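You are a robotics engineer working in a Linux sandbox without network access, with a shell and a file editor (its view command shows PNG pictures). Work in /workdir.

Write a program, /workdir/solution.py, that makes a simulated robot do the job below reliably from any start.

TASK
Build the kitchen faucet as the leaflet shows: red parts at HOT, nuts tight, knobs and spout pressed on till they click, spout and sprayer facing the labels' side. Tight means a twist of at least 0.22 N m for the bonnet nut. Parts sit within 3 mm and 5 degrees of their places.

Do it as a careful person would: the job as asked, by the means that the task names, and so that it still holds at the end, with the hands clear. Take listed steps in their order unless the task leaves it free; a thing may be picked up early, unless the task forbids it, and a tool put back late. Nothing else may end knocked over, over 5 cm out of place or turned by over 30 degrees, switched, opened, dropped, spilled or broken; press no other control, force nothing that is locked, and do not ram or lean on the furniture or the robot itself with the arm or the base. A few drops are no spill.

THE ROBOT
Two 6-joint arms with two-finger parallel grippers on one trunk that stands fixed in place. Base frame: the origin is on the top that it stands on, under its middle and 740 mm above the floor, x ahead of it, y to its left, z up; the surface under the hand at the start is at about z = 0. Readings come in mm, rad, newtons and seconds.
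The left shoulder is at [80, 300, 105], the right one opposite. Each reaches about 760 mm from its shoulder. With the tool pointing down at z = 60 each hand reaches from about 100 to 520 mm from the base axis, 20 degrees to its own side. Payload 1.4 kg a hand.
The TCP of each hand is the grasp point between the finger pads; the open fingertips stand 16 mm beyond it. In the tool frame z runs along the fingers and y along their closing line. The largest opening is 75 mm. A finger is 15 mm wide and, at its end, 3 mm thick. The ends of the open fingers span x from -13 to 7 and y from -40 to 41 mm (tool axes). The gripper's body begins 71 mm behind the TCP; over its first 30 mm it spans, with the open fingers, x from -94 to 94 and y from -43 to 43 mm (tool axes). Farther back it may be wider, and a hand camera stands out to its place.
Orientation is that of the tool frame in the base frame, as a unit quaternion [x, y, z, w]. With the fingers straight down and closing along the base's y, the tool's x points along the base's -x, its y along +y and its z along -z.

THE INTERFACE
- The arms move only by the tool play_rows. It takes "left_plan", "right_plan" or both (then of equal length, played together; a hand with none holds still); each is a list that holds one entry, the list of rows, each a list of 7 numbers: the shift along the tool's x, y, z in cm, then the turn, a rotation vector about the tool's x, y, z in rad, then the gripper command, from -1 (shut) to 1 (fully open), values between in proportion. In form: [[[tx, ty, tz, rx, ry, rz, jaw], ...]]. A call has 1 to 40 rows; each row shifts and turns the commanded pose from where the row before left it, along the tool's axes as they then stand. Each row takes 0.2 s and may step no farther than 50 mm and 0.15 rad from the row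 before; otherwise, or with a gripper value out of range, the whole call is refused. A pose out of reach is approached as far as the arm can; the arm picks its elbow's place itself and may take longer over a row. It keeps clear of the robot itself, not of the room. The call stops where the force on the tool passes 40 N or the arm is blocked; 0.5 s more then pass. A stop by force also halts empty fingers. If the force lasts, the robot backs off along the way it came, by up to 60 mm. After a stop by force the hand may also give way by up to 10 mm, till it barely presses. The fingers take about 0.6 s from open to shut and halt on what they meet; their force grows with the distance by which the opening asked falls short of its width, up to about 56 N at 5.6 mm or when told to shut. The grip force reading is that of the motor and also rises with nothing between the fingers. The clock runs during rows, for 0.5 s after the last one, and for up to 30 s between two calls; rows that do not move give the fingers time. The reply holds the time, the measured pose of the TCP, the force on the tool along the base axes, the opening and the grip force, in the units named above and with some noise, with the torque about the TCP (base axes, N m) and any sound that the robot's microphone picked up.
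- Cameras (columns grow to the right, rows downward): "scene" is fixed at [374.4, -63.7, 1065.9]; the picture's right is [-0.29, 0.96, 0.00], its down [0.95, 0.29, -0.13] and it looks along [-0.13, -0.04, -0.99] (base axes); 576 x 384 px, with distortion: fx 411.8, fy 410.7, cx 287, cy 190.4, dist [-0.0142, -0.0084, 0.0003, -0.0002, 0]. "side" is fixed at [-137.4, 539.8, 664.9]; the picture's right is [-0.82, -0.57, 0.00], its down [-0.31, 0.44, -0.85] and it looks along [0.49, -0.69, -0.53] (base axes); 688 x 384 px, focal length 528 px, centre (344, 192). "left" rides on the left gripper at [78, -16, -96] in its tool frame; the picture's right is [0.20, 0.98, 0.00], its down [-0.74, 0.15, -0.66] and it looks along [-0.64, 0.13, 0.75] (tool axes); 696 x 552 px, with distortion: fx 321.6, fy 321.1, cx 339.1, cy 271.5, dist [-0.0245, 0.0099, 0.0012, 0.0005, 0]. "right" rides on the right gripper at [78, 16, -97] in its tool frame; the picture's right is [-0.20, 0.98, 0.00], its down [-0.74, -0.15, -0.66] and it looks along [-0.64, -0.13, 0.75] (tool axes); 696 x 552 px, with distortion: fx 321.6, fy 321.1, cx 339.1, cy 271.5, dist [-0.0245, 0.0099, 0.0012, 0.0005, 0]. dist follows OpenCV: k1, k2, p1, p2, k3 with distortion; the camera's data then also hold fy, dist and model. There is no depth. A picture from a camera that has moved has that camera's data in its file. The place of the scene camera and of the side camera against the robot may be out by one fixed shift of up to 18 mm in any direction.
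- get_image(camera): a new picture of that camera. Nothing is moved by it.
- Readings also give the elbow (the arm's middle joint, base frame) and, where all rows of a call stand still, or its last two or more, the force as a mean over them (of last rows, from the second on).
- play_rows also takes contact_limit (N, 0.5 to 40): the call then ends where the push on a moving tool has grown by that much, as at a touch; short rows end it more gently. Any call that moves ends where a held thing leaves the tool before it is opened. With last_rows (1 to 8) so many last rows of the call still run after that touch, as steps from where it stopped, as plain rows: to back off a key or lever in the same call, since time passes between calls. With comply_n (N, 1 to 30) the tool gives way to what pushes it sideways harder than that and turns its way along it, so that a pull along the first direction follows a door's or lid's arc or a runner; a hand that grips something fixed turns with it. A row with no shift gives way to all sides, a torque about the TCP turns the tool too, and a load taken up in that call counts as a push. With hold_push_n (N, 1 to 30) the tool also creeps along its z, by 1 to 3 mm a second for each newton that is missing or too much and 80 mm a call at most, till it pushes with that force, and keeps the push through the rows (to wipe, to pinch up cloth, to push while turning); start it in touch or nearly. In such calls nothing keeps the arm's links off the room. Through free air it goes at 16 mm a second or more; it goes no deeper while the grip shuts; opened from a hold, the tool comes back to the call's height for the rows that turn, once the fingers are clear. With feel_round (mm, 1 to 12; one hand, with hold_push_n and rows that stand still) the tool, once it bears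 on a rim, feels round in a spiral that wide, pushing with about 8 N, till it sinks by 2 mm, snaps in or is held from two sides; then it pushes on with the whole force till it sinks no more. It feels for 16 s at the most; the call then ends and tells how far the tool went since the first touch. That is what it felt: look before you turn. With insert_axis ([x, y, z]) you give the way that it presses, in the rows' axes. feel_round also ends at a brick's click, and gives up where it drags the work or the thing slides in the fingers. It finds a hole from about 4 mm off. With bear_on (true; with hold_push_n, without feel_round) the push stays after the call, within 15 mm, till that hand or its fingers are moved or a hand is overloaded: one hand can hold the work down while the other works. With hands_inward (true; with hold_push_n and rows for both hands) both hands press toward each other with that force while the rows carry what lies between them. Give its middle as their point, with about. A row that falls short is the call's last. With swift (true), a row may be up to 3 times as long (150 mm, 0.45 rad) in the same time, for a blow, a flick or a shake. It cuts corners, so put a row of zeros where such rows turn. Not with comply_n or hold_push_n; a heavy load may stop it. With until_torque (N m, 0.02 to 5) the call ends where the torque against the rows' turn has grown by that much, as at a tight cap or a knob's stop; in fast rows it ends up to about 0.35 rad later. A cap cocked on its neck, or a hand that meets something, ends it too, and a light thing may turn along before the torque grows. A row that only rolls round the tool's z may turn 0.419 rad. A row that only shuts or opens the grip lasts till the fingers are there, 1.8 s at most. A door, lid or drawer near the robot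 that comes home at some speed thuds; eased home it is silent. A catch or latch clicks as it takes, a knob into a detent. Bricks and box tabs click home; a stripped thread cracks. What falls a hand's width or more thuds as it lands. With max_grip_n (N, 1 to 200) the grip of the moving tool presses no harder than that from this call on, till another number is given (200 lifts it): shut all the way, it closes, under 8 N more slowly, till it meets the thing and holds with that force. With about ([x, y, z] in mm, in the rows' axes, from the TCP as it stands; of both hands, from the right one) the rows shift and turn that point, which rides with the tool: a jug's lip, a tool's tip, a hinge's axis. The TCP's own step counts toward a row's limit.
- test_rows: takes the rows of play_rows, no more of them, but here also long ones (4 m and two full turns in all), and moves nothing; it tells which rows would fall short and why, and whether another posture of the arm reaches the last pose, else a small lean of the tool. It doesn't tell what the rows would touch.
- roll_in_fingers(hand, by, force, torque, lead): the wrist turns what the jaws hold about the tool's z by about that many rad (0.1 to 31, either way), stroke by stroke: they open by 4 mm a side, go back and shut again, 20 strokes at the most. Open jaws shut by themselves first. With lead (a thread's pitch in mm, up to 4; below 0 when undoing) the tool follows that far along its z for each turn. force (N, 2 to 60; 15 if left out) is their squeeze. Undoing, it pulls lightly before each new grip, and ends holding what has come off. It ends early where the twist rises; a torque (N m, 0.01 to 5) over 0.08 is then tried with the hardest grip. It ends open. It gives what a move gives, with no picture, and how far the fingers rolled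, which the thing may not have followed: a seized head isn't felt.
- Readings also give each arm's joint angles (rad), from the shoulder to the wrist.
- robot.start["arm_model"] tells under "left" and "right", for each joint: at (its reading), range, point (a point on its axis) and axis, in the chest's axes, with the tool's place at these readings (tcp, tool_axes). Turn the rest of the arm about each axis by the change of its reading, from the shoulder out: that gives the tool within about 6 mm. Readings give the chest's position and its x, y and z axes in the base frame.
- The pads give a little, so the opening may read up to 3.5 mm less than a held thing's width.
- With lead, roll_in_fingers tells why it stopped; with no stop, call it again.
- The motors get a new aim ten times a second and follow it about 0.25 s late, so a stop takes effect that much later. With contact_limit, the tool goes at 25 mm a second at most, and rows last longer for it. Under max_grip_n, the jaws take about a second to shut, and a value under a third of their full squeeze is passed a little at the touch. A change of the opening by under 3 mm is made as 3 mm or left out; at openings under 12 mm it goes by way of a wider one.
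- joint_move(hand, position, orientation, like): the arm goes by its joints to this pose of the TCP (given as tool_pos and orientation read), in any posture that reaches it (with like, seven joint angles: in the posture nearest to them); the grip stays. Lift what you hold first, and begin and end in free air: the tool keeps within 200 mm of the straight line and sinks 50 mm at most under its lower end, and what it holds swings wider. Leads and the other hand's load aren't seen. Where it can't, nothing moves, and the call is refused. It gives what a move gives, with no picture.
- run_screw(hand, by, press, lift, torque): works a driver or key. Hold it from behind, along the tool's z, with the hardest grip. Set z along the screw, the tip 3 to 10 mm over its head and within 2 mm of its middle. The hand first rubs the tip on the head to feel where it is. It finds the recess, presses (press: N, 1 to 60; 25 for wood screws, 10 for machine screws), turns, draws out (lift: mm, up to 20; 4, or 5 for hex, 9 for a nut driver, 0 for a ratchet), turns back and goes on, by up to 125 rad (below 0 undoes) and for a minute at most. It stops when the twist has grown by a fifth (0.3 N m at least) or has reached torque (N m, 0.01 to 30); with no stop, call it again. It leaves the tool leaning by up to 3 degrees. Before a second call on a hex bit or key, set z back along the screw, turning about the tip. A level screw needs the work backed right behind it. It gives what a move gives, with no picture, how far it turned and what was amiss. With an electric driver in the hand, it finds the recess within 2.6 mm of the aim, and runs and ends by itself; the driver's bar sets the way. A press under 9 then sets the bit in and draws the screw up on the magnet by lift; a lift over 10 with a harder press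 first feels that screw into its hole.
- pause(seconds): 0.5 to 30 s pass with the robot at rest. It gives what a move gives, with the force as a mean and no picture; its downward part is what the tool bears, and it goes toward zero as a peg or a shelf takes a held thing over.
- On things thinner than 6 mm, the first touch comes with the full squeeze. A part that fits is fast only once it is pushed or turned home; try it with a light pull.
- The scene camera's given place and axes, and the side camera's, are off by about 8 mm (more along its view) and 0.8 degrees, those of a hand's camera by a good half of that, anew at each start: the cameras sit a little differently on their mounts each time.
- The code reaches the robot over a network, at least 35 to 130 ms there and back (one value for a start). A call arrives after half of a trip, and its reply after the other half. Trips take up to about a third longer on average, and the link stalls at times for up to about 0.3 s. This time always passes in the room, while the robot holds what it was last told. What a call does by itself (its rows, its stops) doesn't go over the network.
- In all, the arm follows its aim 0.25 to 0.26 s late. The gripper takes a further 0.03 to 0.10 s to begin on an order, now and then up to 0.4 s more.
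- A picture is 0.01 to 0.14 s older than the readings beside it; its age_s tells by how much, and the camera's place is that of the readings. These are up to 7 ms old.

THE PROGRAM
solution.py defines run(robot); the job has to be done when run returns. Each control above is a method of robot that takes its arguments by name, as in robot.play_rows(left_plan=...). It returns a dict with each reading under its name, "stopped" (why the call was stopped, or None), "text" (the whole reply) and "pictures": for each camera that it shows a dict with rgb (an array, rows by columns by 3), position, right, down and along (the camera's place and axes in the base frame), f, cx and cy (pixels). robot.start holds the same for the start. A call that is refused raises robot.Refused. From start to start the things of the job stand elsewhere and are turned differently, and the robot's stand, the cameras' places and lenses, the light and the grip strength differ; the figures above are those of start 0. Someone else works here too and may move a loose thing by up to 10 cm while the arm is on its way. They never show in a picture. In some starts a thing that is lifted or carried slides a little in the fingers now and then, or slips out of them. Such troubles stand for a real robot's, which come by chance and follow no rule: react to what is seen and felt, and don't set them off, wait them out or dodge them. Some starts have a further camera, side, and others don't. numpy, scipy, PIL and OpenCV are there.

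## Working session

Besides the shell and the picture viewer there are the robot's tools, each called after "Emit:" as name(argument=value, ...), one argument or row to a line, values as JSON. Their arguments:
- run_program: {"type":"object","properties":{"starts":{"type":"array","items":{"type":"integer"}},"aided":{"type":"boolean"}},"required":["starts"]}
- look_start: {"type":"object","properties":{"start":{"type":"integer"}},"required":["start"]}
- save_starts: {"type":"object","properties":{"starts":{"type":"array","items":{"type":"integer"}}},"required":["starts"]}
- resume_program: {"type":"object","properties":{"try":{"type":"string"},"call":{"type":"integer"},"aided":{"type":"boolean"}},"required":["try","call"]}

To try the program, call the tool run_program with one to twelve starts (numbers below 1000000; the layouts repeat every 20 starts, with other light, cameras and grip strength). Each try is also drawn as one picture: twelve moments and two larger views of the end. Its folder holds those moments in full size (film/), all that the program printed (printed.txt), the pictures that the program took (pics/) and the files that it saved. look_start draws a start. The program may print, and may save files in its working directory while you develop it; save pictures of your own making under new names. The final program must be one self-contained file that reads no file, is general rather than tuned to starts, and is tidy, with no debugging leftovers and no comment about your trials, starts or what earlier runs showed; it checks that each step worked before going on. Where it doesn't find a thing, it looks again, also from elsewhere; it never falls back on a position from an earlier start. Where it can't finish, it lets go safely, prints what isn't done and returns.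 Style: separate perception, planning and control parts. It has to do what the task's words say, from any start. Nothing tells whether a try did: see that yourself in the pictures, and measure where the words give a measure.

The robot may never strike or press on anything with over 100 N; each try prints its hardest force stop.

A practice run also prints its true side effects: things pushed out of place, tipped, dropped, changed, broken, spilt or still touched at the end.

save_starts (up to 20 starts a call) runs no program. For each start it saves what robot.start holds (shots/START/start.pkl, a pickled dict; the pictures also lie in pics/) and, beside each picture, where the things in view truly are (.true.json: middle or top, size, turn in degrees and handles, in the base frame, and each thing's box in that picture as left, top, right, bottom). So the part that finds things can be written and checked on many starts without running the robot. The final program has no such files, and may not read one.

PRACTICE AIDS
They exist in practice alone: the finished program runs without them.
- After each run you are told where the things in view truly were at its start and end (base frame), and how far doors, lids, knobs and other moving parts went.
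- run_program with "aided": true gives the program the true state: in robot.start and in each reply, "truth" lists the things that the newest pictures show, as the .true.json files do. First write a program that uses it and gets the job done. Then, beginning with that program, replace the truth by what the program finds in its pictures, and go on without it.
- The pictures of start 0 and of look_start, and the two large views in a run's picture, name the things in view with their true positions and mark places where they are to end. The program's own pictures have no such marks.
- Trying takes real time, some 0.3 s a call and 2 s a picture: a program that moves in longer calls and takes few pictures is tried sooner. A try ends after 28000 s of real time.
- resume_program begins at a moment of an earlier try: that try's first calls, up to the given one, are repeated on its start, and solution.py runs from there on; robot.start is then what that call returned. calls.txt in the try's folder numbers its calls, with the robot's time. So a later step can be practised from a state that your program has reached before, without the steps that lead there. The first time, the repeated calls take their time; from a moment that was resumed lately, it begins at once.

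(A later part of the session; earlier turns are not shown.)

```bash
cd /workdir && sed -n '/STEP 12/,/STEP 13/p' runs/047_start655/log.txt | grep -v -e 'stopped in' -e route | cut -c1-200 | head -32; echo ...; sed -n '/does not go into/,/STEP 13/p' runs/047_start655/log.txt | grep -v -e 'stopped in' -e route -e settled | cut -c1-170 | head -75
```

```text
[417 788s] STEP 12 seat spout
[419 796s]    see r side sprayer 0.62/0.8 1.3mm 0.2d; spout 0.51/0.5 0.6mm 0.4d; spout 0.51/0.5 2.4mm 0.4d
[422 801s]   settled x1 [0.2 0.1 -1.4] [0.0 0.2 0.3]
[423 801s]    see r side sprayer 0.59/0.5 0.3mm 0.1d; spout 0.53/0.7 1.1mm 0.2d; spout 0.57/0.6 2.7mm 0.3d
[424 804s]   settled x1 [0.1 -0.0 -1.0] [0.1 0.2 0.0]
[425 805s]   felt [0.9 -0.5 -1.3] [0.0 0.3 0.1] F [2.2, 0.8, 1.8]
[425 805s]  reached spout right cost 1.7 pitch 31 head -112 lean 21 [-30.7 -0.4 171.4] goal None miss [0.9 -0.5 -1.3]
[426 806s]   gap 18.9 50.3
[430 819s]    see r spout 0.61/0.7 2.5mm 3.5d; spout 0.63/0.7 5.0mm 2.2d; side sprayer 0.16/0.4 0.0mm 0.0d
[430 819s]   drawn True holder [0.2 -1.5 -0.1 -0.1 -0.1 0.0] [-0.9, 1.1, -3.6]
[432 825s]    see r spout 0.52/0.7 5.8mm 1.9d; spout 0.58/0.7 9.6mm 4.0d
[437 833s]   settled x3 [-0.1 -0.5 -0.2] [0.1 0.1 -0.1]
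[438 833s]    see r spout 0.52/0.7 0.2mm 0.1d; spout 0.53/0.7 0.3mm 0.1d; red knob 0.86/0.4 0.6mm 0.0d; blue knob 0.82/0.9 0.6mm 0.1d
[439 833s]    see r spout 0.52/0.7 0.1mm 0.0d; spout 0.53/0.7 0.1mm 0.0d; red knob 0.86/0.4 0.0mm 0.0d; blue knob 0.82/0.9 0.1mm 0.0d
[442 838s]   felt [-6.4 -6.0 21.5] [0.4 -0.4 -0.1] F [-0.5, -0.6, 0.8]
[443 838s]    see r spout 0.56/0.7 0.3mm 0.1d; spout 0.58/0.7 2.1mm 0.9d; red knob 0.88/0.5 1.0mm 0.1d; blue knob 0.77/1.0 0.3mm 0.1d; spout ring 0.61/0.6 0.7mm 0.1d
[443 838s]   RIM spout [-3.9 -4.7 20.4] -> [-4.7 -4.5 22.0]
[448 846s]   settled x4 [0.1 0.4 -0.3] [-0.0 -0.1 -0.1]
[449 846s]    see r spout 0.54/0.7 2.2mm 0.8d; spout 0.55/0.7 2.6mm 1.1d; red knob 0.87/0.4 0.3mm 0.0d; blue knob 0.86/0.9 0.2mm 0.0d
[451 851s]   settled x2 [0.3 -0.4 0.7] [0.1 -0.1 0.1]
[453 854s]   felt [-6.7 -5.0 27.5] [1.4 -1.8 0.2] F [-0.8, -0.6, -0.8]
[454 854s]    see r spout 0.50/0.7 0.3mm 0.0d; spout 0.54/0.7 0.7mm 0.4d; spout 0.52/0.7 2.0mm 0.6d; red knob 0.86/0.4 0.3mm 0.0d; blue knob 0.81/1.0 0.3mm 0.1d
[454 854s]   RIM spout [-1.4 -1.0 26.4] -> [-0.6 -1.2 24.1]
[457 858s]   settled x2 [0.1 0.1 1.4] [0.2 -0.1 -0.1]
[458 858s]    see r spout 0.53/0.7 0.3mm 0.1d; spout 0.55/0.7 1.9mm 0.8d; red knob 0.88/0.4 0.6mm 0.1d; blue knob 0.85/1.0 0.1mm 0.0d
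[460 861s]   felt [-8.1 -6.7 25.3] [1.4 -1.6 -0.2] F [-1.6, -1.1, -1.3]
[461 861s]    see r spout 0.55/0.7 0.3mm 0.1d; spout 0.56/0.7 0.4mm 0.2d; red knob 0.87/0.4 0.2mm 0.0d; blue knob 0.80/1.0 0.2mm 0.1d
[461 861s]   RIM spout [-1.8 -3.0 24.4] -> [-1.5 -3.1 23.4]
[464 866s]   settled x2 [0.1 0.6 0.3] [0.1 -0.1 0.1]
[465 866s]    see r spout 0.50/0.7 0.1mm 0.0d; spout 0.50/0.7 1.4mm 0.5d; red knob 0.90/0.4 0.4mm 0.1d; blue knob 0.84/1.0 0.2mm 0.0d
[467 869s]   felt [-7.5 -4.9 19.3] [0.9 -1.2 0.3] F [-0.1, -0.4, -1.8]
[468 869s]    see r spout 0.57/0.7 0.5mm 0.2d; spout 0.57/0.7 0.8mm 0.4d; spout 0.56/0.7 0.8mm 0.4d; red knob 0.85/0.5 0.5mm 0.1d; blue knob 0.82/1.0 0.2mm 0.1d; spout ring 0.49/0.5 0.1mm 0.0d
...
[506 919s] !! seat spout: the spout does not go into its place
[507 920s]   bear 0 moved [-0.5 0.4 0.2] [0.1 0.0 0.0] F [1.1, 0.3, -1.2] T [-0.03, 0.0, 0.0]
[510 925s]    see r spout 0.43/0.7 10.2mm 3.3d; spout 0.55/0.7 10.8mm 4.3d; spout 0.50/0.6 15.8mm 6.0d; side sprayer 0.44/0.7 0.0mm 0.0d
[513 927s]    see r spout 0.61/0.7 0.1mm 0.1d; spout 0.61/0.7 0.1mm 0.1d; side sprayer 0.55/0.6 0.6mm 0.4d
[517 934s]    see r spout 0.58/0.7 0.3mm 0.1d; spout 0.57/0.7 0.2mm 0.1d; side sprayer 0.50/0.6 0.3mm 0.3d
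[519 937s]   felt [-6.2 2.5 26.1] [-0.5 -1.3 0.0] F [-1.8, -0.2, -1.2]
[520 937s]    see r spout 0.58/0.7 0.2mm 0.1d; spout 0.58/0.7 0.3mm 0.2d; side sprayer 0.47/0.6 0.3mm 0.0d
[520 937s]   RIM spout [-2.8 -0.8 24.6] -> [-3.2 -1.2 23.1]
[524 941s]    see r spout 0.61/0.7 0.3mm 0.1d; spout 0.61/0.7 0.4mm 0.1d; side sprayer 0.48/0.6 0.8mm 0.1d
[526 946s]   felt [-0.6 1.1 1.8] [0.2 -0.2 0.1] F [1.0, -0.4, 1.0]
[527 946s]    see r spout 0.60/0.6 0.5mm 0.2d; spout 0.60/0.6 0.5mm 0.2d; holder 0.72/0.5 2.6mm 0.2d; side sprayer 0.51/0.8 1.2mm 0.2d
[527 946s]   entered spout [0.1 -0.2 0.2] -> [0.1 -0.2 0.2]
[527 946s]   down spout [389.7 -389.4 6.7] tilt 0 is 1 pitch 30
[528 947s]   bear 0 moved [0.1 -0.2 0.3] [0.1 -0.0 0.0] F [-0.3, 0.3, 0.2] T [-0.03, -0.04, -0.02]
[532 950s]    see r side sprayer 0.57/1.0 0.4mm 0.1d; spout 0.58/0.6 4.0mm 0.5d; spout 0.59/0.6 4.3mm 0.4d
[535 954s]    see r side sprayer 0.55/0.7 0.9mm 0.1d; spout 0.65/0.4 1.2mm 0.2d; spout 0.51/0.3 6.2mm 0.6d
[539 957s]    see r side sprayer 0.60/0.5 1.3mm 0.0d; spout 0.38/0.6 3.8mm 1.4d; spout 0.51/0.6 2.8mm 1.2d
[542 962s]   felt [0.0 -0.0 -2.4] [-0.0 0.2 0.1] F [1.3, -0.1, -0.1]
[542 962s]  reached spout right cost 0.6 pitch 31 head -31 lean 30 [-2.9 0.0 136.1] goal None miss [0.0 -0.0 -2.4]
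[543 964s]   gap 18.4 49.5
[547 976s]    see r spout 0.46/0.6 7.4mm 3.3d; spout 0.42/0.6 14.0mm 5.7d; spout 0.40/0.6 15.1mm 5.7d
[547 976s]   drawn True holder [-1.5 -0.8 -0.0 0.0 0.0 -0.3] [-2.0, 0.4, -2.8]
[549 981s]    see r spout 0.49/0.6 0.5mm 0.2d; spout 0.48/0.6 0.3mm 0.2d; spout 0.47/0.6 0.3mm 0.2d; red knob 0.89/0.4 0.4mm 0.1d; blue knob 0.41/0.5 0.0mm 0.0d; spout ri
[552 984s]    see r spout 0.42/0.6 3.2mm 1.3d; spout 0.41/0.6 8.1mm 5.9d; spout 0.45/0.6 0.1mm 0.3d; red knob 0.82/0.6 0.2mm 0.1d; blue knob 0.53/0.1 0.0mm 0.0d; deck pla
[556 991s]    see r spout 0.44/0.6 0.7mm 0.4d; spout 0.37/0.6 3.1mm 3.8d; spout 0.41/0.6 3.7mm 5.4d; red knob 0.83/0.6 0.3mm 0.1d; blue knob 0.60/0.1 0.0mm 0.0d; deck pla
[560 998s]   felt [-4.7 -3.2 29.1] [0.8 -0.9 0.2] F [-1.2, -0.4, -1.4]
[561 998s]    see r spout 0.51/0.5 3.1mm 1.3d; spout 0.40/0.6 8.5mm 5.1d; spout 0.39/0.6 14.3mm 6.3d; red knob 0.83/0.7 1.1mm 0.1d; blue knob 0.27/0.1 0.0mm 0.0d; deck pl
[561 998s]   RIM spout [-6.5 -0.8 27.1] -> [-4.9 -0.8 23.7]
[566 1005s]    see r spout 0.47/0.6 3.0mm 1.2d; spout 0.44/0.7 6.7mm 6.5d; spout 0.51/0.6 0.1mm 0.1d; red knob 0.85/0.6 0.9mm 0.1d; blue knob 0.50/0.1 0.2mm 0.0d; deck pl
[570 1013s]   felt [-3.0 -3.1 26.2] [0.8 -0.9 -0.1] F [-1.2, -0.8, -1.1]
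[571 1013s]    see r spout 0.49/0.5 2.6mm 0.9d; spout 0.38/0.6 10.1mm 4.8d; spout 0.40/0.6 12.4mm 8.1d; red knob 0.82/0.7 1.1mm 0.1d; blue knob 0.41/0.1 0.0mm 0.0d; deck 
[571 1013s]   RIM spout [-4.1 -0.6 23.3] -> [-3.9 -0.5 22.8]
[575 1018s]    see r spout 0.49/0.6 0.2mm 0.2d; spout 0.34/0.6 13.3mm 3.3d; spout 0.30/0.6 21.2mm 6.8d; red knob 0.84/0.5 0.2mm 0.0d; blue knob 0.46/0.1 0.2mm 0.0d; deck 
[579 1026s]   felt [1.9 0.8 -1.1] [-0.2 -0.2 0.1] F [1.1, 1.3, 0.3]
[580 1026s]    see r spout 0.39/0.5 3.0mm 1.3d; spout 0.36/0.4 14.2mm 4.0d; spout 0.41/0.4 1.4mm 0.5d; spout 0.35/0.3 0.0mm 0.0d; spout 0.37/0.5 0.0mm 0.0d; spout 0.38/0.
[580 1026s]   entered spout [4.1 -0.3 -3.2] -> [0.0 -0.0 -3.2]
[580 1026s]   down spout [325.0 -93.3 55.5] tilt 0 is 1 pitch 26
[581 1029s]   bear 0 moved [0.3 0.2 -0.1] [-0.0 -0.0 0.0] F [0.5, 0.0, -1.0] T [-0.01, -0.09, 0.01]
[584 1031s]    see r red knob 0.83/0.5 0.2mm 0.0d; blue knob 0.74/1.0 0.4mm 0.1d; spout 0.39/0.5 0.2mm 0.2d; spout 0.40/0.5 1.2mm 0.5d
[584 1031s] !! seat spout: the spout is not where it was
[585 1033s]   bear 0 moved [-0.5 0.2 -0.0] [0.0 -0.0 0.1] F [1.0, -0.8, -1.2] T [-0.01, 0.0, 0.03]
[586 1034s]   bear 0 moved [-0.0 -0.1 -0.0] [0.0 -0.0 -0.0] F [-0.1, 0.2, -0.9] T [0.02, -0.01, 0.0]
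[619 1083s]   find spout 0.52 [263.0 -92.8 147.7] tilt 2 14s
[619 1083s] stock body [325.0 -93.5] -0 | holder [333.9 -389.5] 90 | side sprayer [340.3 -450.1] -135 | spout [325.1 -93.1] -0
[622 1111s]    see l 
[622 1111s]   find spout 0.54 [262.9 -92.7 148.3] tilt 2 18s
[627 1146s]    see r 
[627 1146s]   find spout 0.54 [262.7 -92.5 148.1] tilt 2 20s
[629 1167s]    see r spout 0.56/0.4 2.0mm 0.4d; spout 0.61/0.4 3.0mm 0.4d
[633 1171s]    see r red knob 0.83/0.5 1.1mm 0.1d; blue knob 0.70/0.8 0.3mm 0.1d; spout 0.63/0.5 2.2mm 0.4d; spout 0.66/0.5 2.3mm 0.4d
[635 1175s]   felt [-0.2 1.4 -1.3] [-0.2 -0.1 0.3] F [-0.1, 0.2, 0.5]
[635 1175s]  reached spout right cost 0.6 pitch 32 head -1 lean 30 [-2.9 0.0 136.1] goal None miss [-0.2 1.4 -1.3]
[636 1176s]   gap 18.4 50.2
[640 1189s]    see r spout 0.53/0.5 1.7mm 1.0d; spout 0.50/0.6 5.8mm 2.2d; spout 0.47/0.5 1.1mm 0.6d; red knob 0.86/0.5 0.8mm 0.1d; blue knob 0.50/0.1 0.0mm 0.0d; bonnet 
[640 1189s]   drawn True holder [0.0 0.0 -0.0 0.0 -0.0 0.0] [-1.5, -1.6, -2.9]
[642 1191s]    see r spout 0.52/0.6 0.1mm 0.1d; spout 0.52/0.6 0.1mm 0.1d; spout 0.52/0.6 0.1mm 0.1d; red knob 0.91/0.4 1.0mm 0.1d; blue knob 0.39/0.5 0.0mm 0.0d
[645 1193s]    see r spout 0.56/0.5 0.1mm 0.0d; spout 0.56/0.5 0.1mm 0.0d; red knob 0.86/0.5 0.4mm 0.0d; blue knob 0.37/0.1 0.0mm 0.0d; deck plate 0.28/0.2 0.0mm 0.0d; sp
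[647 1196s]    see r spout 0.53/0.6 0.1mm 0.1d; spout 0.52/0.6 0.0mm 0.0d; spout 0.52/0.6 0.0mm 0.0d; red knob 0.86/0.5 0.5mm 0.1d; blue knob 0.00/0.0 0.0mm 0.0d; deck pl
[651 1205s]   felt [-0.5 0.2 2.1] [0.2 -0.2 -0.1] F [1.6, 1.2, 0.4]
[652 1205s]    see r spout 0.55/0.4 0.5mm 0.2d; spout 0.56/0.4 0.5mm 0.3d; spout 0.56/0.4 0.5mm 0.3d; red knob 0.62/0.9 0.4mm 0.1d; spout ring 0.21/0.3 0.0mm 0.0d
[652 1205s]   entered spout [0.2 0.7 0.2] -> [0.1 0.5 0.3]
[652 1205s]   down spout [325.0 -93.5 55.5] tilt 0 is 0 pitch 29
[653 1207s]   bear 0 moved [-0.2 0.2 0.0] [0.0 -0.0 0.1] F [-0.3, 0.1, -0.7] T [-0.03, -0.07, -0.03]
[656 1209s]    see r red knob 0.85/0.5 0.5mm 0.1d; blue knob 0.75/1.0 0.2mm 0.1d; spout 0.37/0.5 0.4mm 0.3d; spout 0.36/0.5 0.6mm 0.2d
[656 1209s] !! seat spout: the spout is not where it was
[657 1210s]   bear 0 moved [0.1 0.0 -0.0] [0.0 0.0 -0.0] F [-0.2, 0.5, 0.1] T [-0.02, -0.02, -0.01]
[658 1211s]   bear 0 moved [0.0 -0.1 -0.0] [0.0 0.0 -0.0] F [-0.2, -0.6, -1.4] T [0.01, -0.05, 0.0]
[693 1267s]   find spout 0.55 [262.8 -92.8 147.8] tilt 2 16s
[693 1267s] stock body [325.1 -93.5] -0 | holder [333.6 -389.1] 90 | side sprayer [339.6 -449.8] -134 | spout [325.2 -93.2] -0
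[696 1298s]    see l 
[696 1298s]   find spout 0.55 [262.8 -92.8 147.4] tilt 2 15s
[700 1332s]    see r 
[700 1332s]   find spout 0.57 [262.9 -92.8 147.7] tilt 2 16s
[702 1353s]    see r spout 0.65/0.6 1.5mm 0.1d; spout 0.65/0.6 1.6mm 0.2d
[705 1356s]    see r red knob 0.88/0.6 0.7mm 0.1d; blue knob 0.83/1.0 0.3mm 0.1d; spout 0.65/0.6 1.4mm 0.0d; spout 0.64/0.6 1.6mm 0.1d
```

```bash
cd /workdir && ./crop 2 0.65 0 0 1392 1104 047_start655 438 443 556 656
```

```text
(no output)
```

View /workdir/tmp/a.png

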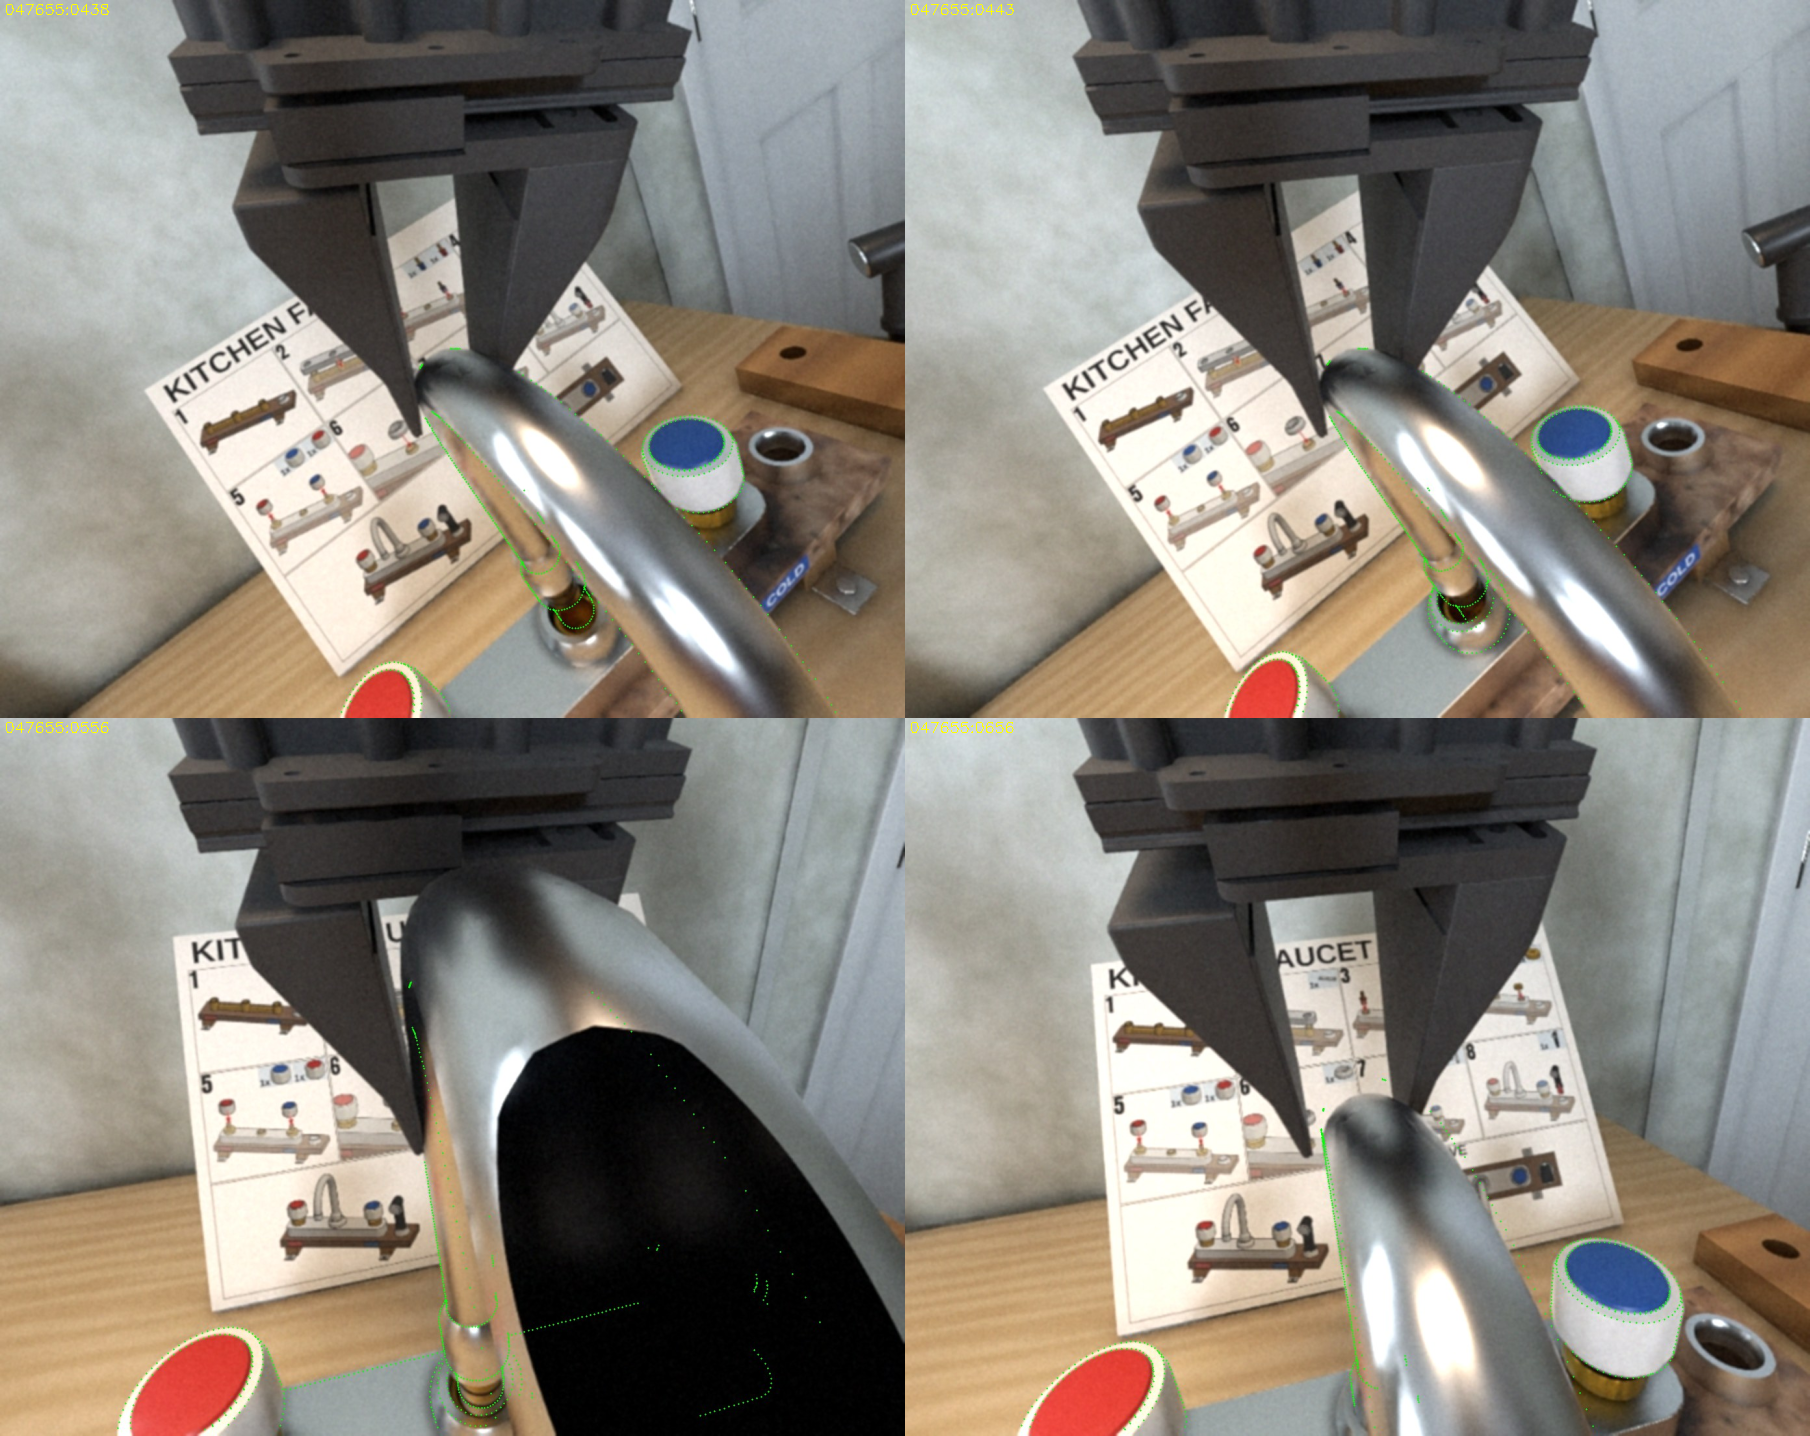

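```bash
cd /workdir && cp tmp/final_048.py solution.py && diff -r src tmp/src_ctx13a && wc -l src/*.py && cat src/70_job.py
```

```text
    16 src/00_head.py
   118 src/10_geometry.py
   200 src/15_solids.py
    74 src/20_kit.py
   166 src/22_arm_model.py
   110 src/30_view.py
   146 src/32_belief.py
   297 src/34_world.py
   345 src/36_find.py
   191 src/45_parts.py
   272 src/50_plan.py
   182 src/60_arm.py
   556 src/70_job.py
  2673 total


# ======================================================================================
# Control: looking, taking and setting down
# ======================================================================================

class Placing:
    """A held part and the pose on a parent that it is to reach."""

    def __init__(self, world, part, parent, goal):
        self.world, self.part, self.parent, self.goal = world, part, parent, goal

    def offset(self, unknowns=None):
        """Where the part is, seen from its goal."""
        return (inverse(self.world.frame(self.parent, unknowns) @ self.goal) @ self.world.frame(self.part, unknowns))[:3, 3]

    def tool(self, height, aside=np.zeros(3), turned=np.eye(4)):
        """The tool's pose that has the part so high over its goal."""
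        return pose(aside + height * UP) @ self.world.frame(self.parent) @ self.goal @ turned @ inverse(self.world.seat(self.part))

    def search(self):
        """Places to try, beside the goal: a camera is least sure along its line of sight."""
        ahead = unit((self.world.frame(self.part) - self.world.camera(self.world.postures[self.part.parent]))[:3, 3] * [1, 1, 0])
        pattern = np.array([(0, 0), (0, 0), (1, 0), (-1, 0), (0, 1), (0, -1), (2, 0), (-2, 0)])
        return 1.8 * pattern @ [ahead, np.cross(UP, ahead)]

    def entered(self):
        """Whether the part has come to rest in its seat. That, or a rest on the rim, says more about where it is."""
        offset, entry = self.offset(), self.part.entry
        if np.linalg.norm(offset[:2]) > 8:
            return False
        inside = offset[2] < max(entry - 6, entry / 2)
        if inside:
            self.world.belief.learn(lambda x: self.offset(x)[:2], np.zeros(2), 0.5)
        elif offset[2] < entry + 6:
            self.world.belief.learn(lambda x: self.offset(x)[2:], np.array([entry]), 0.5)
        return inside

    def rocking(self, size, rise=0.0):
        """Poses of the tool that rock the part about its axis and a little across it, rising by so much."""
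        angles, reach = np.linspace(0, 2 * np.pi, 10 + 8 * size), np.linalg.norm(self.part.points[:, :2], axis=1).max()
        turns = size * np.c_[0.01 * np.sin(2 * angles), 0.01 * np.sin(3 * angles), 1.5 / reach * np.sin(angles)]
        heights = self.offset()[2] + np.linspace(0, rise, len(turns))
        return [self.tool(height, turned=spin(*vector)) for height, vector in zip(heights, turns)]


class Handler:
    """Moves parts with whichever arm suits, one arm at a time."""
    HOLD_DOUBT = np.array([1.2, 0.5, 1.2, 1.2 * DEG, 2 * DEG, 1.5 * DEG])
    ON_SEAT = doubt(0.3, 0.5, 0.3, 2), doubt(2, 4, 2, 10)
    ON_TABLE = doubt(2, 0, 0, 2), doubt(12, 0.5, 0.5, 15)

    def __init__(self, robot, kit):
        self.world, self.kit = World(robot.start), kit
        self.arms = {hand: Arm(robot, self.world, hand) for hand in HANDS}
        self.finder, self.planner = Finder(self.world, kit), Planner(self.world)
        self.surveys, self.stale, self.seated, self.origins, self.holder_failed = 0, True, set(), {}, False

    def travel(self, arm, goal, opening=None):
        opening = arm.opening if opening is None else opening
        postures, rooms = zip(*Space(self.world, arm.hand).route(goal, max(arm.gap(), opening)))
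        if min(rooms) < -6:
            raise Mishap("there is no free way")
        arm.opening = opening
        arm.follow(postures, [np.clip(15 + room, 15, 45) for room in rooms])

    def park(self, hand):
        if np.abs(self.world.joints(hand) - parked(hand)).max() > 0.1:
            self.travel(self.arms[hand], parked(hand), None if self.world.held_by(hand) else FULL_GAP)

    def use(self, hand):
        self.park(OTHER[hand])
        return self.arms[hand]

    def survey(self, part):
        """Looks over the whole table with both hands' cameras, and closely at a part if that is in doubt."""
        views, first = [], self.surveys == 0
        for hand in sorted(HANDS, key=lambda hand: np.abs(self.world.joints(hand) - parked(hand)).max() < 0.1):
            arm, postures, pictures = self.arms[hand], survey_postures(hand, self.surveys), []
            if first:
                arm.follow(raised(hand, self.world.joints(hand), (80, 160, 230)))
            else:
                self.travel(arm, postures[0], FULL_GAP)
            for posture in postures:
                arm.follow([posture])
                pictures.append(arm.picture())
            if first:
                self.world.measure_mount(hand, pictures)
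            views += [self.world.view(hand, picture) for picture in pictures]
        self.finder.take_stock(views)
        self.surveys, self.stale = self.surveys + 1, False
        if part in self.finder.doubted:
            self.inspect(part, views)

    def go_to_see(self, part, frame, eyes):
        """Brings a hand's camera near a part's pose, elsewhere than the eyes before; adds its place to them."""
        choice = self.planner.viewing(carry(frame, part.shape.middle), 70 + part.shape.radius, eyes)
        if not np.isfinite(choice.cost):
            raise Mishap(f"no camera gets near the {part.name}")
        arm = self.use(choice.hand)
        self.travel(arm, arm.readings_for(choice.goal), FULL_GAP)
        eyes.append(self.world.camera(self.world.postures[arm.hand])[:3, 3])
        return arm

    def inspect(self, part, views):
        """Looks at a part that may have fallen from one side after another, until two searches agree."""
        world, finder, eyes = self.world, self.finder, []
        for _ in range(5):
            frame = world.frame(part) if part in world.things else pose(finder.last[part][:3, 3] * [1, 1, 0])
            arm = self.go_to_see(part, frame, eyes)
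            finder.lose(part)
            views.append(self.watch(arm))
            found = finder.find(part, views)
            finder.map_clutter(views)
            if found and len(eyes) > 1 and part.lies_alike(frame, world.frame(part)):
                finder.doubted.remove(part)
                return
        raise Mishap(f"how the {part.name} lies is not clear")

    def watch(self, arm, focus=None, strict=True):
        """Takes a picture and measures what is held, what is near the hand, and the thing of interest, which must show."""
        world, view, held = self.world, arm.look(), self.world.held_by(arm.hand)
        if held:
            self.check_hold(arm, view, held)
        for thing in sorted(world.things, key=lambda thing: (thing is not self.kit.body, thing.parent is None)):
            near = thing.shape.distance(carry(inverse(world.frame(thing)), arm.pose()[None, :3, 3]), 200)[0] < 170
            if near and thing not in (held, focus) and world.sight(view, thing) > 0.2:
                loose = thing.parent is None and thing is not self.kit.body
                if loose:
                    world.belief.loosen(thing, doubt(1, 0, 0, 1))
                fit = world.measure(view, thing)
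                self.stale |= loose and fit.share > 0.6 and fit.support < 0.35
        if focus and not self.refit(view, focus, self.ON_SEAT if focus.parent else self.ON_TABLE):
            if strict and world.sight(view, focus) > 0.15:
                self.finder.doubted.add(focus)
                raise Mishap(f"the {focus.name} is not where it was")
        return view

    def refit(self, view, thing, spreads):
        """Measures a thing that may have moved; tells whether it was found."""
        found = self.world.follow(view, thing, spreads)
        keyed = thing in self.kit.keyed and (thing.parent in HANDS or thing.parent is None and upright(self.world.frame(thing)))
        if found and keyed and self.world.better_yaw(view, thing):
            self.world.follow(view, thing, [spreads[0] + doubt(0, 0, 0, 3)])
        return found

    def check_hold(self, arm, view, part):
        """Measures how a part sits in the fingers: it may have slid, or swung about their closing line."""
        if not arm.holds(part):
            raise Mishap(f"the {part.name} has left the fingers")
        wide = self.HOLD_DOUBT * [4, 1, 4, 1, 3, 2]
        if not self.refit(view, part, (self.HOLD_DOUBT / 2, wide, wide * [2, 1, 2, 2, 1.5, 1.5])):
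            hold = self.world.seat(part)
            frames = [spin(y=angle) @ hold for angle in np.arange(-48, 49, 12) * DEG]
            if not locate(self.world, part, [Guesses(frames, wide)], [view], Finder.LEAST, arm.hand):
                self.world.put(part, hold, self.HOLD_DOUBT, arm.hand)

    def over(self, arm, part, tool):
        """Postures that lead straight up from a pose of the tool until the fingers are clear of a part."""
        top = carry(self.world.frame(part), part.points)[:, 2].max()
        height = max(top + 18 - carry(tool, FINGER_TIP)[2], 30)
        return raised(arm.hand, arm.readings_for(tool), np.linspace(0, height, int(height / 30) + 2)[1:])

    def reach(self, part, plan, place=None):
        """Brings the open jaws round a part as a plan chooses; the plan is made anew after each look from above."""
        def target():
            return (place() if place else self.world.frame(part)) @ choice.grip.tool @ shift(y=choice.grip.aside)

        def turn_from(tool):
            return np.linalg.norm(difference(target(), tool)[3:])

        choice = plan()
        for number in range(4):
            if not np.isfinite(choice.cost):
                break
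            arm, self.planner.tried = self.use(choice.hand), (choice.hand, part, target())
            self.travel(arm, self.over(arm, part, target())[-1], part.opening)
            self.watch(arm, part, part not in self.seated)
            before, choice = target(), plan()
            if not np.isfinite(choice.cost) or choice.hand != arm.hand or (number < 2 and turn_from(before) > 35 * DEG):
                continue
            way, self.planner.tried = self.over(arm, part, target()), (choice.hand, part, target())
            self.travel(arm, way[-1])
            for joints in way[-2::-1]:
                arm.line(self.world.tool(Posture(arm.hand, joints)))
            hover, before = self.world.tool(Posture(arm.hand, way[0])) @ inverse(target()), target()
            arm.settle(hover @ target(), 1.5)
            self.watch(arm, part, part not in self.seated)
            if turn_from(before) > 15 * DEG:
                choice = plan()
                continue
            arm.settle(hover @ target(), 1.2)
            if arm.feel_to(target()) > 5:
                raise Mishap(f"the fingers met something at the {part.name}")
            return arm, choice
        raise Mishap(f"no hand gets at the {part.name}")

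    def close_on(self, arm, part, grip, force=200.0):
        arm.snapped = False
        arm.set_opening(0, force)
        if abs(arm.gap() - part.width - grip.wider) > 4:
            self.finder.doubted.add(part)
            raise Mishap(f"the jaws missed the {part.name}")

    def take(self, part, plan):
        """Grips a part; from then on it rides with the hand."""
        arm, choice = self.reach(part, plan)
        self.close_on(arm, part, choice.grip)
        hold = inverse(arm.pose()) @ self.world.frame(part)
        self.world.put(part, shift(y=-(hold @ choice.grip.tool)[1, 3]) @ hold, self.HOLD_DOUBT, arm.hand)
        return arm, choice

    def lift(self, arm, part, parent):
        """Lifts a part that stood on a parent; from under an edge it is first drawn out. Tells whether it came."""
        way, hold = np.zeros(3) if parent else Space(self.world, arm.hand).way_out(part), self.world.seat(part)
        stood = pose(way) @ self.world.frame(part)
        height = part.rise if upright(stood) and stood[2, 3] < 5 else max(part.rise, part.clear)
        if way.any() and not arm.drag(way):
            return False
        arm.borne = part.weight
        arm.line(shift(z=height) @ stood @ inverse(hold), 6.0)
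        self.watch(arm)
        moved, tip = inverse(hold) @ self.world.seat(part), carry(inverse(hold), FINGER_TIP)
        slid = np.linalg.norm(carry(moved @ spin(z=-heading(moved)), tip) - tip) > 6
        if slid:
            arm.feel_to(stood @ inverse(hold))
        return not slid

    def draw_out(self, arm, part):
        """Rocks a part up out of its hole; the light holder comes along while it cants. Tells whether it came alone."""
        world, holder = self.world, self.kit.holder
        placing = Placing(world, part, None, pose(world.frame(part)[:3, 3]) @ spin(z=heading(world.frame(part))))
        stood, arm.borne = holder in world.things and world.frame(holder), part.weight
        if stood is not False:
            self.origins[part] = inverse(stood) @ placing.goal
        for size in (2, 3, 4):
            for rise in (8, 14):
                arm.trace(placing.rocking(size, rise))
            arm.line(placing.tool(part.clear + 4), 6.0)
            view = self.watch(arm)
            if stood is False or not self.refit(view, holder, (doubt(3, 0.3, 0.3, 3), doubt(6, 18, 3, 6))):
                return True
            risen = carry(world.frame(holder), holder.points)[:, 2].min() > 6 or tilt(world.frame(holder)) > 6 * DEG
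            if not risen:
                return True
            arm.feel_to(placing.tool(0))
            world.put(holder, stood, doubt(4, 0.1, 0.1, 4))
        return False

    def pick_up(self, part, goals):
        """Takes a part in a grip that suits some goals, and lifts it clear of where it stood."""
        parent = part.parent
        arm, _ = self.take(part, lambda: self.planner.carrying(part, goals))
        in_hole = not part.stands and tilt(self.world.frame(part)) < 40 * DEG
        if not (self.draw_out(arm, part) if in_hole else self.lift(arm, part, parent)):
            self.let_go(arm, part, self.world.frame(part))
            raise Mishap(f"the {part.name} is stuck, or slid in the fingers")
        return arm

    def carry_over(self, arm, part, goals):
        """Brings the held part over the handiest of some goals, choosing anew if it has turned in the fingers."""
        for _ in range(3):
            hold = self.world.seat(part)
            costs = self.planner.placing_costs(arm.hand, part, inverse(hold)[None], goals)[0]
            if not np.isfinite(costs).any():
                break
            goal, lean = np.unravel_index(costs.argmin(), costs.shape)
            placing = Placing(self.world, part, goals.parent, goals.frames[goal] @ inverse(hold) @ LEANS[lean] @ hold)
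            self.travel(arm, raised(arm.hand, arm.readings_for(placing.tool(part.clear)), (0, 16))[-1])
            self.watch(arm)
            if np.linalg.norm(difference(self.world.seat(part), hold)[3:]) < 15 * DEG:
                return placing, goals.frames[goal]
        raise Mishap(f"the {part.name} can't be set down as it is held")

    def set_down(self, arm, part, goals):
        """Lowers the held part into the handiest of some goals; gives its pose there."""
        placing, goal = self.carry_over(arm, part, goals)
        arm.line(placing.tool(part.clear if goals.parent else 10))
        if not (self.insert(arm, placing) if goals.parent else arm.feel_to(placing.tool(-2), 3.5) < 15):
            arm.line(placing.tool(part.clear))
            raise Mishap(f"the {part.name} does not go into its place")
        return self.world.frame(goals.parent) @ goal

    def insert(self, arm, placing):
        """Lines a part up by sight and lowers it; where it lands on the rim it is lifted and tried again nearby."""
        hover = placing.part.entry + 6
        for number, aside in enumerate(placing.search()):
            arm.line(placing.tool(hover, aside))
            for tolerance in (0.7,) if number else (1.5, 0.7):
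                arm.settle(placing.tool(hover, aside), tolerance)
                self.watch(arm)
            arm.settle(placing.tool(hover, aside), 0.7)
            if np.linalg.norm(difference(arm.pose(), placing.tool(hover, aside)) * [1, 1, 0.3, 100, 100, 100]) > 8:
                break
            for size in range(4):
                if size:
                    arm.trace(placing.rocking(size), -5 * UP, until_torque=0.25)
                arm.feel_to(placing.tool(-2, aside * (size == 0)), 3.5)
                self.watch(arm)
                if not placing.entered():
                    break
                if placing.offset()[2] < 2.4:
                    return True
        return False

    def let_go(self, arm, part, frame, parent=None):
        """Leaves the held part where it should now be on a parent, and looks at it as the fingers draw clear."""
        arm.borne = 0.0
        arm.bear_down(0.0)
        self.world.put(part, frame, doubt(1, 1.5, 1, 3) if parent else doubt(2, 0.3, 0.3, 3), parent)
        arm.set_opening(max(part.parting, arm.gap() + 8))
        centres, radii = gripper_balls(arm.hand, round(arm.opening))
        rising = inverse(self.world.frame(part)) @ np.array([shift(z=height) for height in range(10, 90, 8)]) @ arm.pose()
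        if not part.stands and (part.shape.distance(carry(rising, centres), 40) - radii).min() < 0:
            arm.line(arm.pose() @ shift(z=-35), 10.0)
        way = self.over(arm, part, arm.pose())
        for number, joints in enumerate(way):
            arm.line(self.world.tool(Posture(arm.hand, joints)), 10.0)
            if number == 0:
                self.watch(arm, part)

    def put_away(self, arm, part):
        """Gives the held part a safe place: a free hole of the holder if it needs one, or a free spot of the table."""
        holes, self.holder_failed = [] if part.stands or self.holder_failed else self.finder.holes(), True
        goals = (self.planner.holder_places(part, self.kit.holder, holes, self.origins) if holes
                 else self.planner.resting_places(part))
        frame = self.set_down(arm, part, goals)
        self.holder_failed = False
        if not upright(frame):
            self.finder.doubted.add(part)
        self.let_go(arm, part, frame)

    def back_off(self, arm):
        """After a mishap: opens an empty hand a little, and lifts it straight out of wherever it is."""
        arm.borne = 0.0
        arm.bear_down(0.0)
        if arm.opening == 0:
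            arm.set_opening(min(arm.gap() + 12, FULL_GAP))
        for joints in raised(arm.hand, self.world.joints(arm.hand), (20, 45)) if arm.pose()[2, 3] < 280 else ():
            arm.line(self.world.tool(Posture(arm.hand, joints)), 10.0)


def swung(axis, tool, angle, pace):
    """Poses that turn a tool about the z of a frame, by at most pace rad each."""
    angles = np.linspace(0, angle, int(np.ceil(abs(angle) / pace)) + 1)[1:]
    return [axis @ spin(z=yaw) @ inverse(axis) @ tool for yaw in angles]


# ======================================================================================
# The job
# ======================================================================================

class Builder(Handler):
    """Goes through the leaflet's steps, checking each, and trying it again where it failed."""
    SNUG, TIGHT, TRIES = 0.15, 0.45, 10

    def __init__(self, robot):
        super().__init__(robot, Kit())
        self.depths, self.faced = {}, set()

    def offset(self, part):
        """How far a part is off its seat: across and up in mm, leaning and turned in rad."""
        error = inverse(self.world.frame(self.kit.body) @ part.seat) @ self.world.frame(part)
        yaw = wrap(heading(error), part.symmetry) if part.symmetry else 0.0
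        return np.linalg.norm(error[:2, 3]), error[2, 3] + self.depths.get(part, 0.0), tilt(error), yaw

    def home(self, part):
        """The pose on the body that a part has if it sits right, turned as it is now."""
        yaw = heading(inverse(self.world.frame(self.kit.body)) @ self.world.frame(part))
        return part.seat @ shift(z=-self.depths.get(part, 0.0)) @ spin(z=yaw)

    def accept(self, part):
        """Tells whether a part sits right; if so, it serves as a landmark from then on."""
        across, up, lean, _ = self.offset(part)
        right = across < 3 and abs(up) < 3.5 and lean < 5 * DEG
        if right:
            self.world.put(part, self.home(part), doubt(0.4, 1, 0.5, 1.5), self.kit.body)
            self.finder.doubted.discard(part)
        return right

    def leave(self, arm, part):
        """Lets go of a part on its seat and checks that it sits right."""
        self.seated.add(part)
        if arm.snapped:
            self.depths[part] = self.kit.SNAP_TRAVEL
        self.let_go(arm, part, self.home(part), self.kit.body)
        if not self.accept(part):
            raise Mishap(f"the {part.name} does not sit right")

    def confirm(self, part):
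        """Looks at a seated part from one side after another until it shows sitting right; else it is fitted anew."""
        eyes = []
        for _ in range(3):
            view = self.watch(self.go_to_see(part, self.world.frame(part), eyes))
            if self.refit(view, part, self.ON_SEAT) and self.accept(part):
                return
        self.seated.discard(part)
        self.faced.discard(part)
        self.depths.pop(part, None)
        self.finder.doubted.add(part)

    def seat(self, part):
        """Brings a part onto its seat; by way of the table if no hand can do that at once."""
        if part in self.seated:
            return
        goals = Goals(self.kit.body, part.seat @ part.turns)
        if not part.stands:
            goals = Goals(self.kit.body, part.seat @ ALL_TURNS, (YAWS > 0) + 0.3 * np.abs(wrap(YAWS)))
        self.relay(part, goals)
        arm = self.pick_up(part, goals)
        self.set_down(arm, part, goals)
        self.leave(arm, part)

    def relay(self, part, goals):
        """Moves a part, or turns it over, on the table where that eases its way to the goals."""
        for _ in range(3):
            direct, fallen = self.planner.carrying(part, goals).cost, not upright(self.world.frame(part))
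            if direct < 5:
                return
            stopovers = self.planner.stopovers(part, goals)
            if not len(stopovers.frames) or self.planner.carrying(part, stopovers).cost + 1 >= direct:
                return
            arm = self.pick_up(part, stopovers)
            self.let_go(arm, part, self.set_down(arm, part, stopovers))
            if not fallen:
                return
            self.finder.doubted.add(part)
            self.survey(part)

    def face(self, part):
        """Swivels a seated part until it faces the labels' side: closely at first, as the spout is stiff once pressed on."""
        for limit in np.linspace(3.5 if part in self.faced else 1, 4, 9) * DEG:
            if abs(self.offset(part)[3]) < limit:
                self.faced.add(part)
                return
            arm, choice = self.take(part, lambda: self.planner.turning(part, self.world.frame(part), -self.offset(part)[3]))
            arm.trace(swung(self.world.frame(part), arm.pose(), choice.goal, 0.08))
            self.leave(arm, part)
        raise Mishap(f"the {part.name} does not face the labels' side")

    def tighten(self, nut):
        """Screws a nut down, stroke by stroke: quickly in a light grip until it is snug, then slowly in a hard one."""
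        def axis():
            return self.world.frame(self.kit.body) @ nut.seat @ shift(z=1.5 - self.kit.NUT_TRAVEL)

        def go_back():
            arm.bear_down(0.0)
            arm.set_opening(nut.opening)
            middle = choice.goal / 2
            turned = wrap(heading(inverse(axis()) @ arm.pose() @ inverse(start) @ axis()) - middle) + middle
            self.depths[nut] = min(self.depths.get(nut, 0.0) + abs(turned) * self.kit.NUT_LEAD, self.kit.NUT_TRAVEL)
            arm.trace(swung(axis(), start, turned, 0.13)[-2::-1] + [start])
            return abs(turned)

        self.world.belief.loosen(nut, doubt(0, 2, 0, 0))
        arm, choice = self.reach(nut, lambda: self.planner.turning(nut, axis(), -210 * DEG), axis)
        start, total, tight = axis() @ choice.grip.tool, 0.0, False
        while total < 12 * np.pi and not tight:
            self.close_on(arm, nut, choice.grip, 25.0)
            snug = not arm.trace(swung(axis(), start, choice.goal, 0.11), -1.5 * UP, until_torque=self.SNUG)
            total += max(go_back(), 0.5)
            if snug:
                self.close_on(arm, nut, choice.grip)
                tight = not arm.trace(swung(axis(), start, max(choice.goal, -0.9), 0.025), -1.5 * UP, until_torque=self.TIGHT)
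                total += go_back()
        self.depths[nut] = self.kit.NUT_TRAVEL
        self.leave(arm, nut)
        if not tight:
            raise Mishap("a bonnet nut does not get tight")

    def press(self, part):
        """Presses a seated part down, harder and harder, until it clicks."""
        if part in self.depths:
            return
        arm, _ = self.take(part, lambda: self.planner.pressing(part))
        start = arm.pose()
        for lift in (0, 6):
            if lift and not arm.snapped:
                arm.line(shift(z=lift) @ start, 3.0, 8 * UP)
                arm.line(start, 3.0)
            for push in np.linspace(0, PRESS, 6)[1:]:
                if not arm.snapped:
                    arm.bear_down(push)
            arm.bear_down(0.0)
        self.leave(arm, part)
        if part not in self.depths:
            raise Mishap(f"the {part.name} does not click")

    def fit(self, part):
        """Does what is left to do of all that the leaflet asks for a part."""
        kit = self.kit
        for step, parts in ((self.seat, kit.parts), (self.tighten, kit.nuts), (self.face, kit.swivelling),
                            (self.press, (*kit.knobs, kit.spout)), (self.face, kit.swivelling)):
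            if part in parts:
                step(part)

    def recover(self):
        """Frees the hands after a mishap, without dropping what they hold."""
        for arm in self.arms.values():
            part = self.world.held_by(arm.hand)
            if part and part in self.seated:
                self.leave(arm, part)
            elif part and arm.holds(part):
                self.put_away(arm, part)
            else:
                if part:
                    self.finder.lose(part)
                    self.finder.doubted.add(part)
                self.stale |= arm.pose()[2, 3] < 280
                self.back_off(arm)

    def attempt(self, part):
        """Fits one part; after a mishap it frees the hands, looks round anew if need be, and tries again."""
        for number in range(self.TRIES):
            try:
                if number:
                    self.recover()
                if part in self.seated:
                    self.confirm(part)
                if self.stale or part not in self.world.things or part in self.finder.doubted:
                    self.survey(part)
                for thing in (self.kit.body, part):
                    if thing not in self.world.things:
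                        self.stale = True
                        raise Mishap(f"the {thing.name} is not to be seen")
                self.fit(part)
                self.planner.shunned, self.planner.tried = [], None
                return True
            except TROUBLES as trouble:
                print(f"{part.name}: {trouble}")
                self.planner.shun()
        return False

    def clear_away(self):
        """Frees the hands and parks them."""
        for _ in range(self.TRIES):
            try:
                if any(self.world.held_by(hand) for hand in HANDS):
                    self.recover()
                for hand in HANDS:
                    self.park(hand)
                return
            except TROUBLES as trouble:
                print(f"parking: {trouble}")

    def build(self):
        """Fits the parts in the leaflet's order, and then looks over those that a knock could still have moved."""
        parts = self.kit.parts + self.kit.swivelling
        while parts and self.attempt(parts[0]):
            parts.pop(0)
        self.clear_away()
        print("Not done: " + ", ".join(part.name for part in dict.fromkeys(parts)) if parts else "The faucet is built.")


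def run(robot):
    Builder(robot).build()
```

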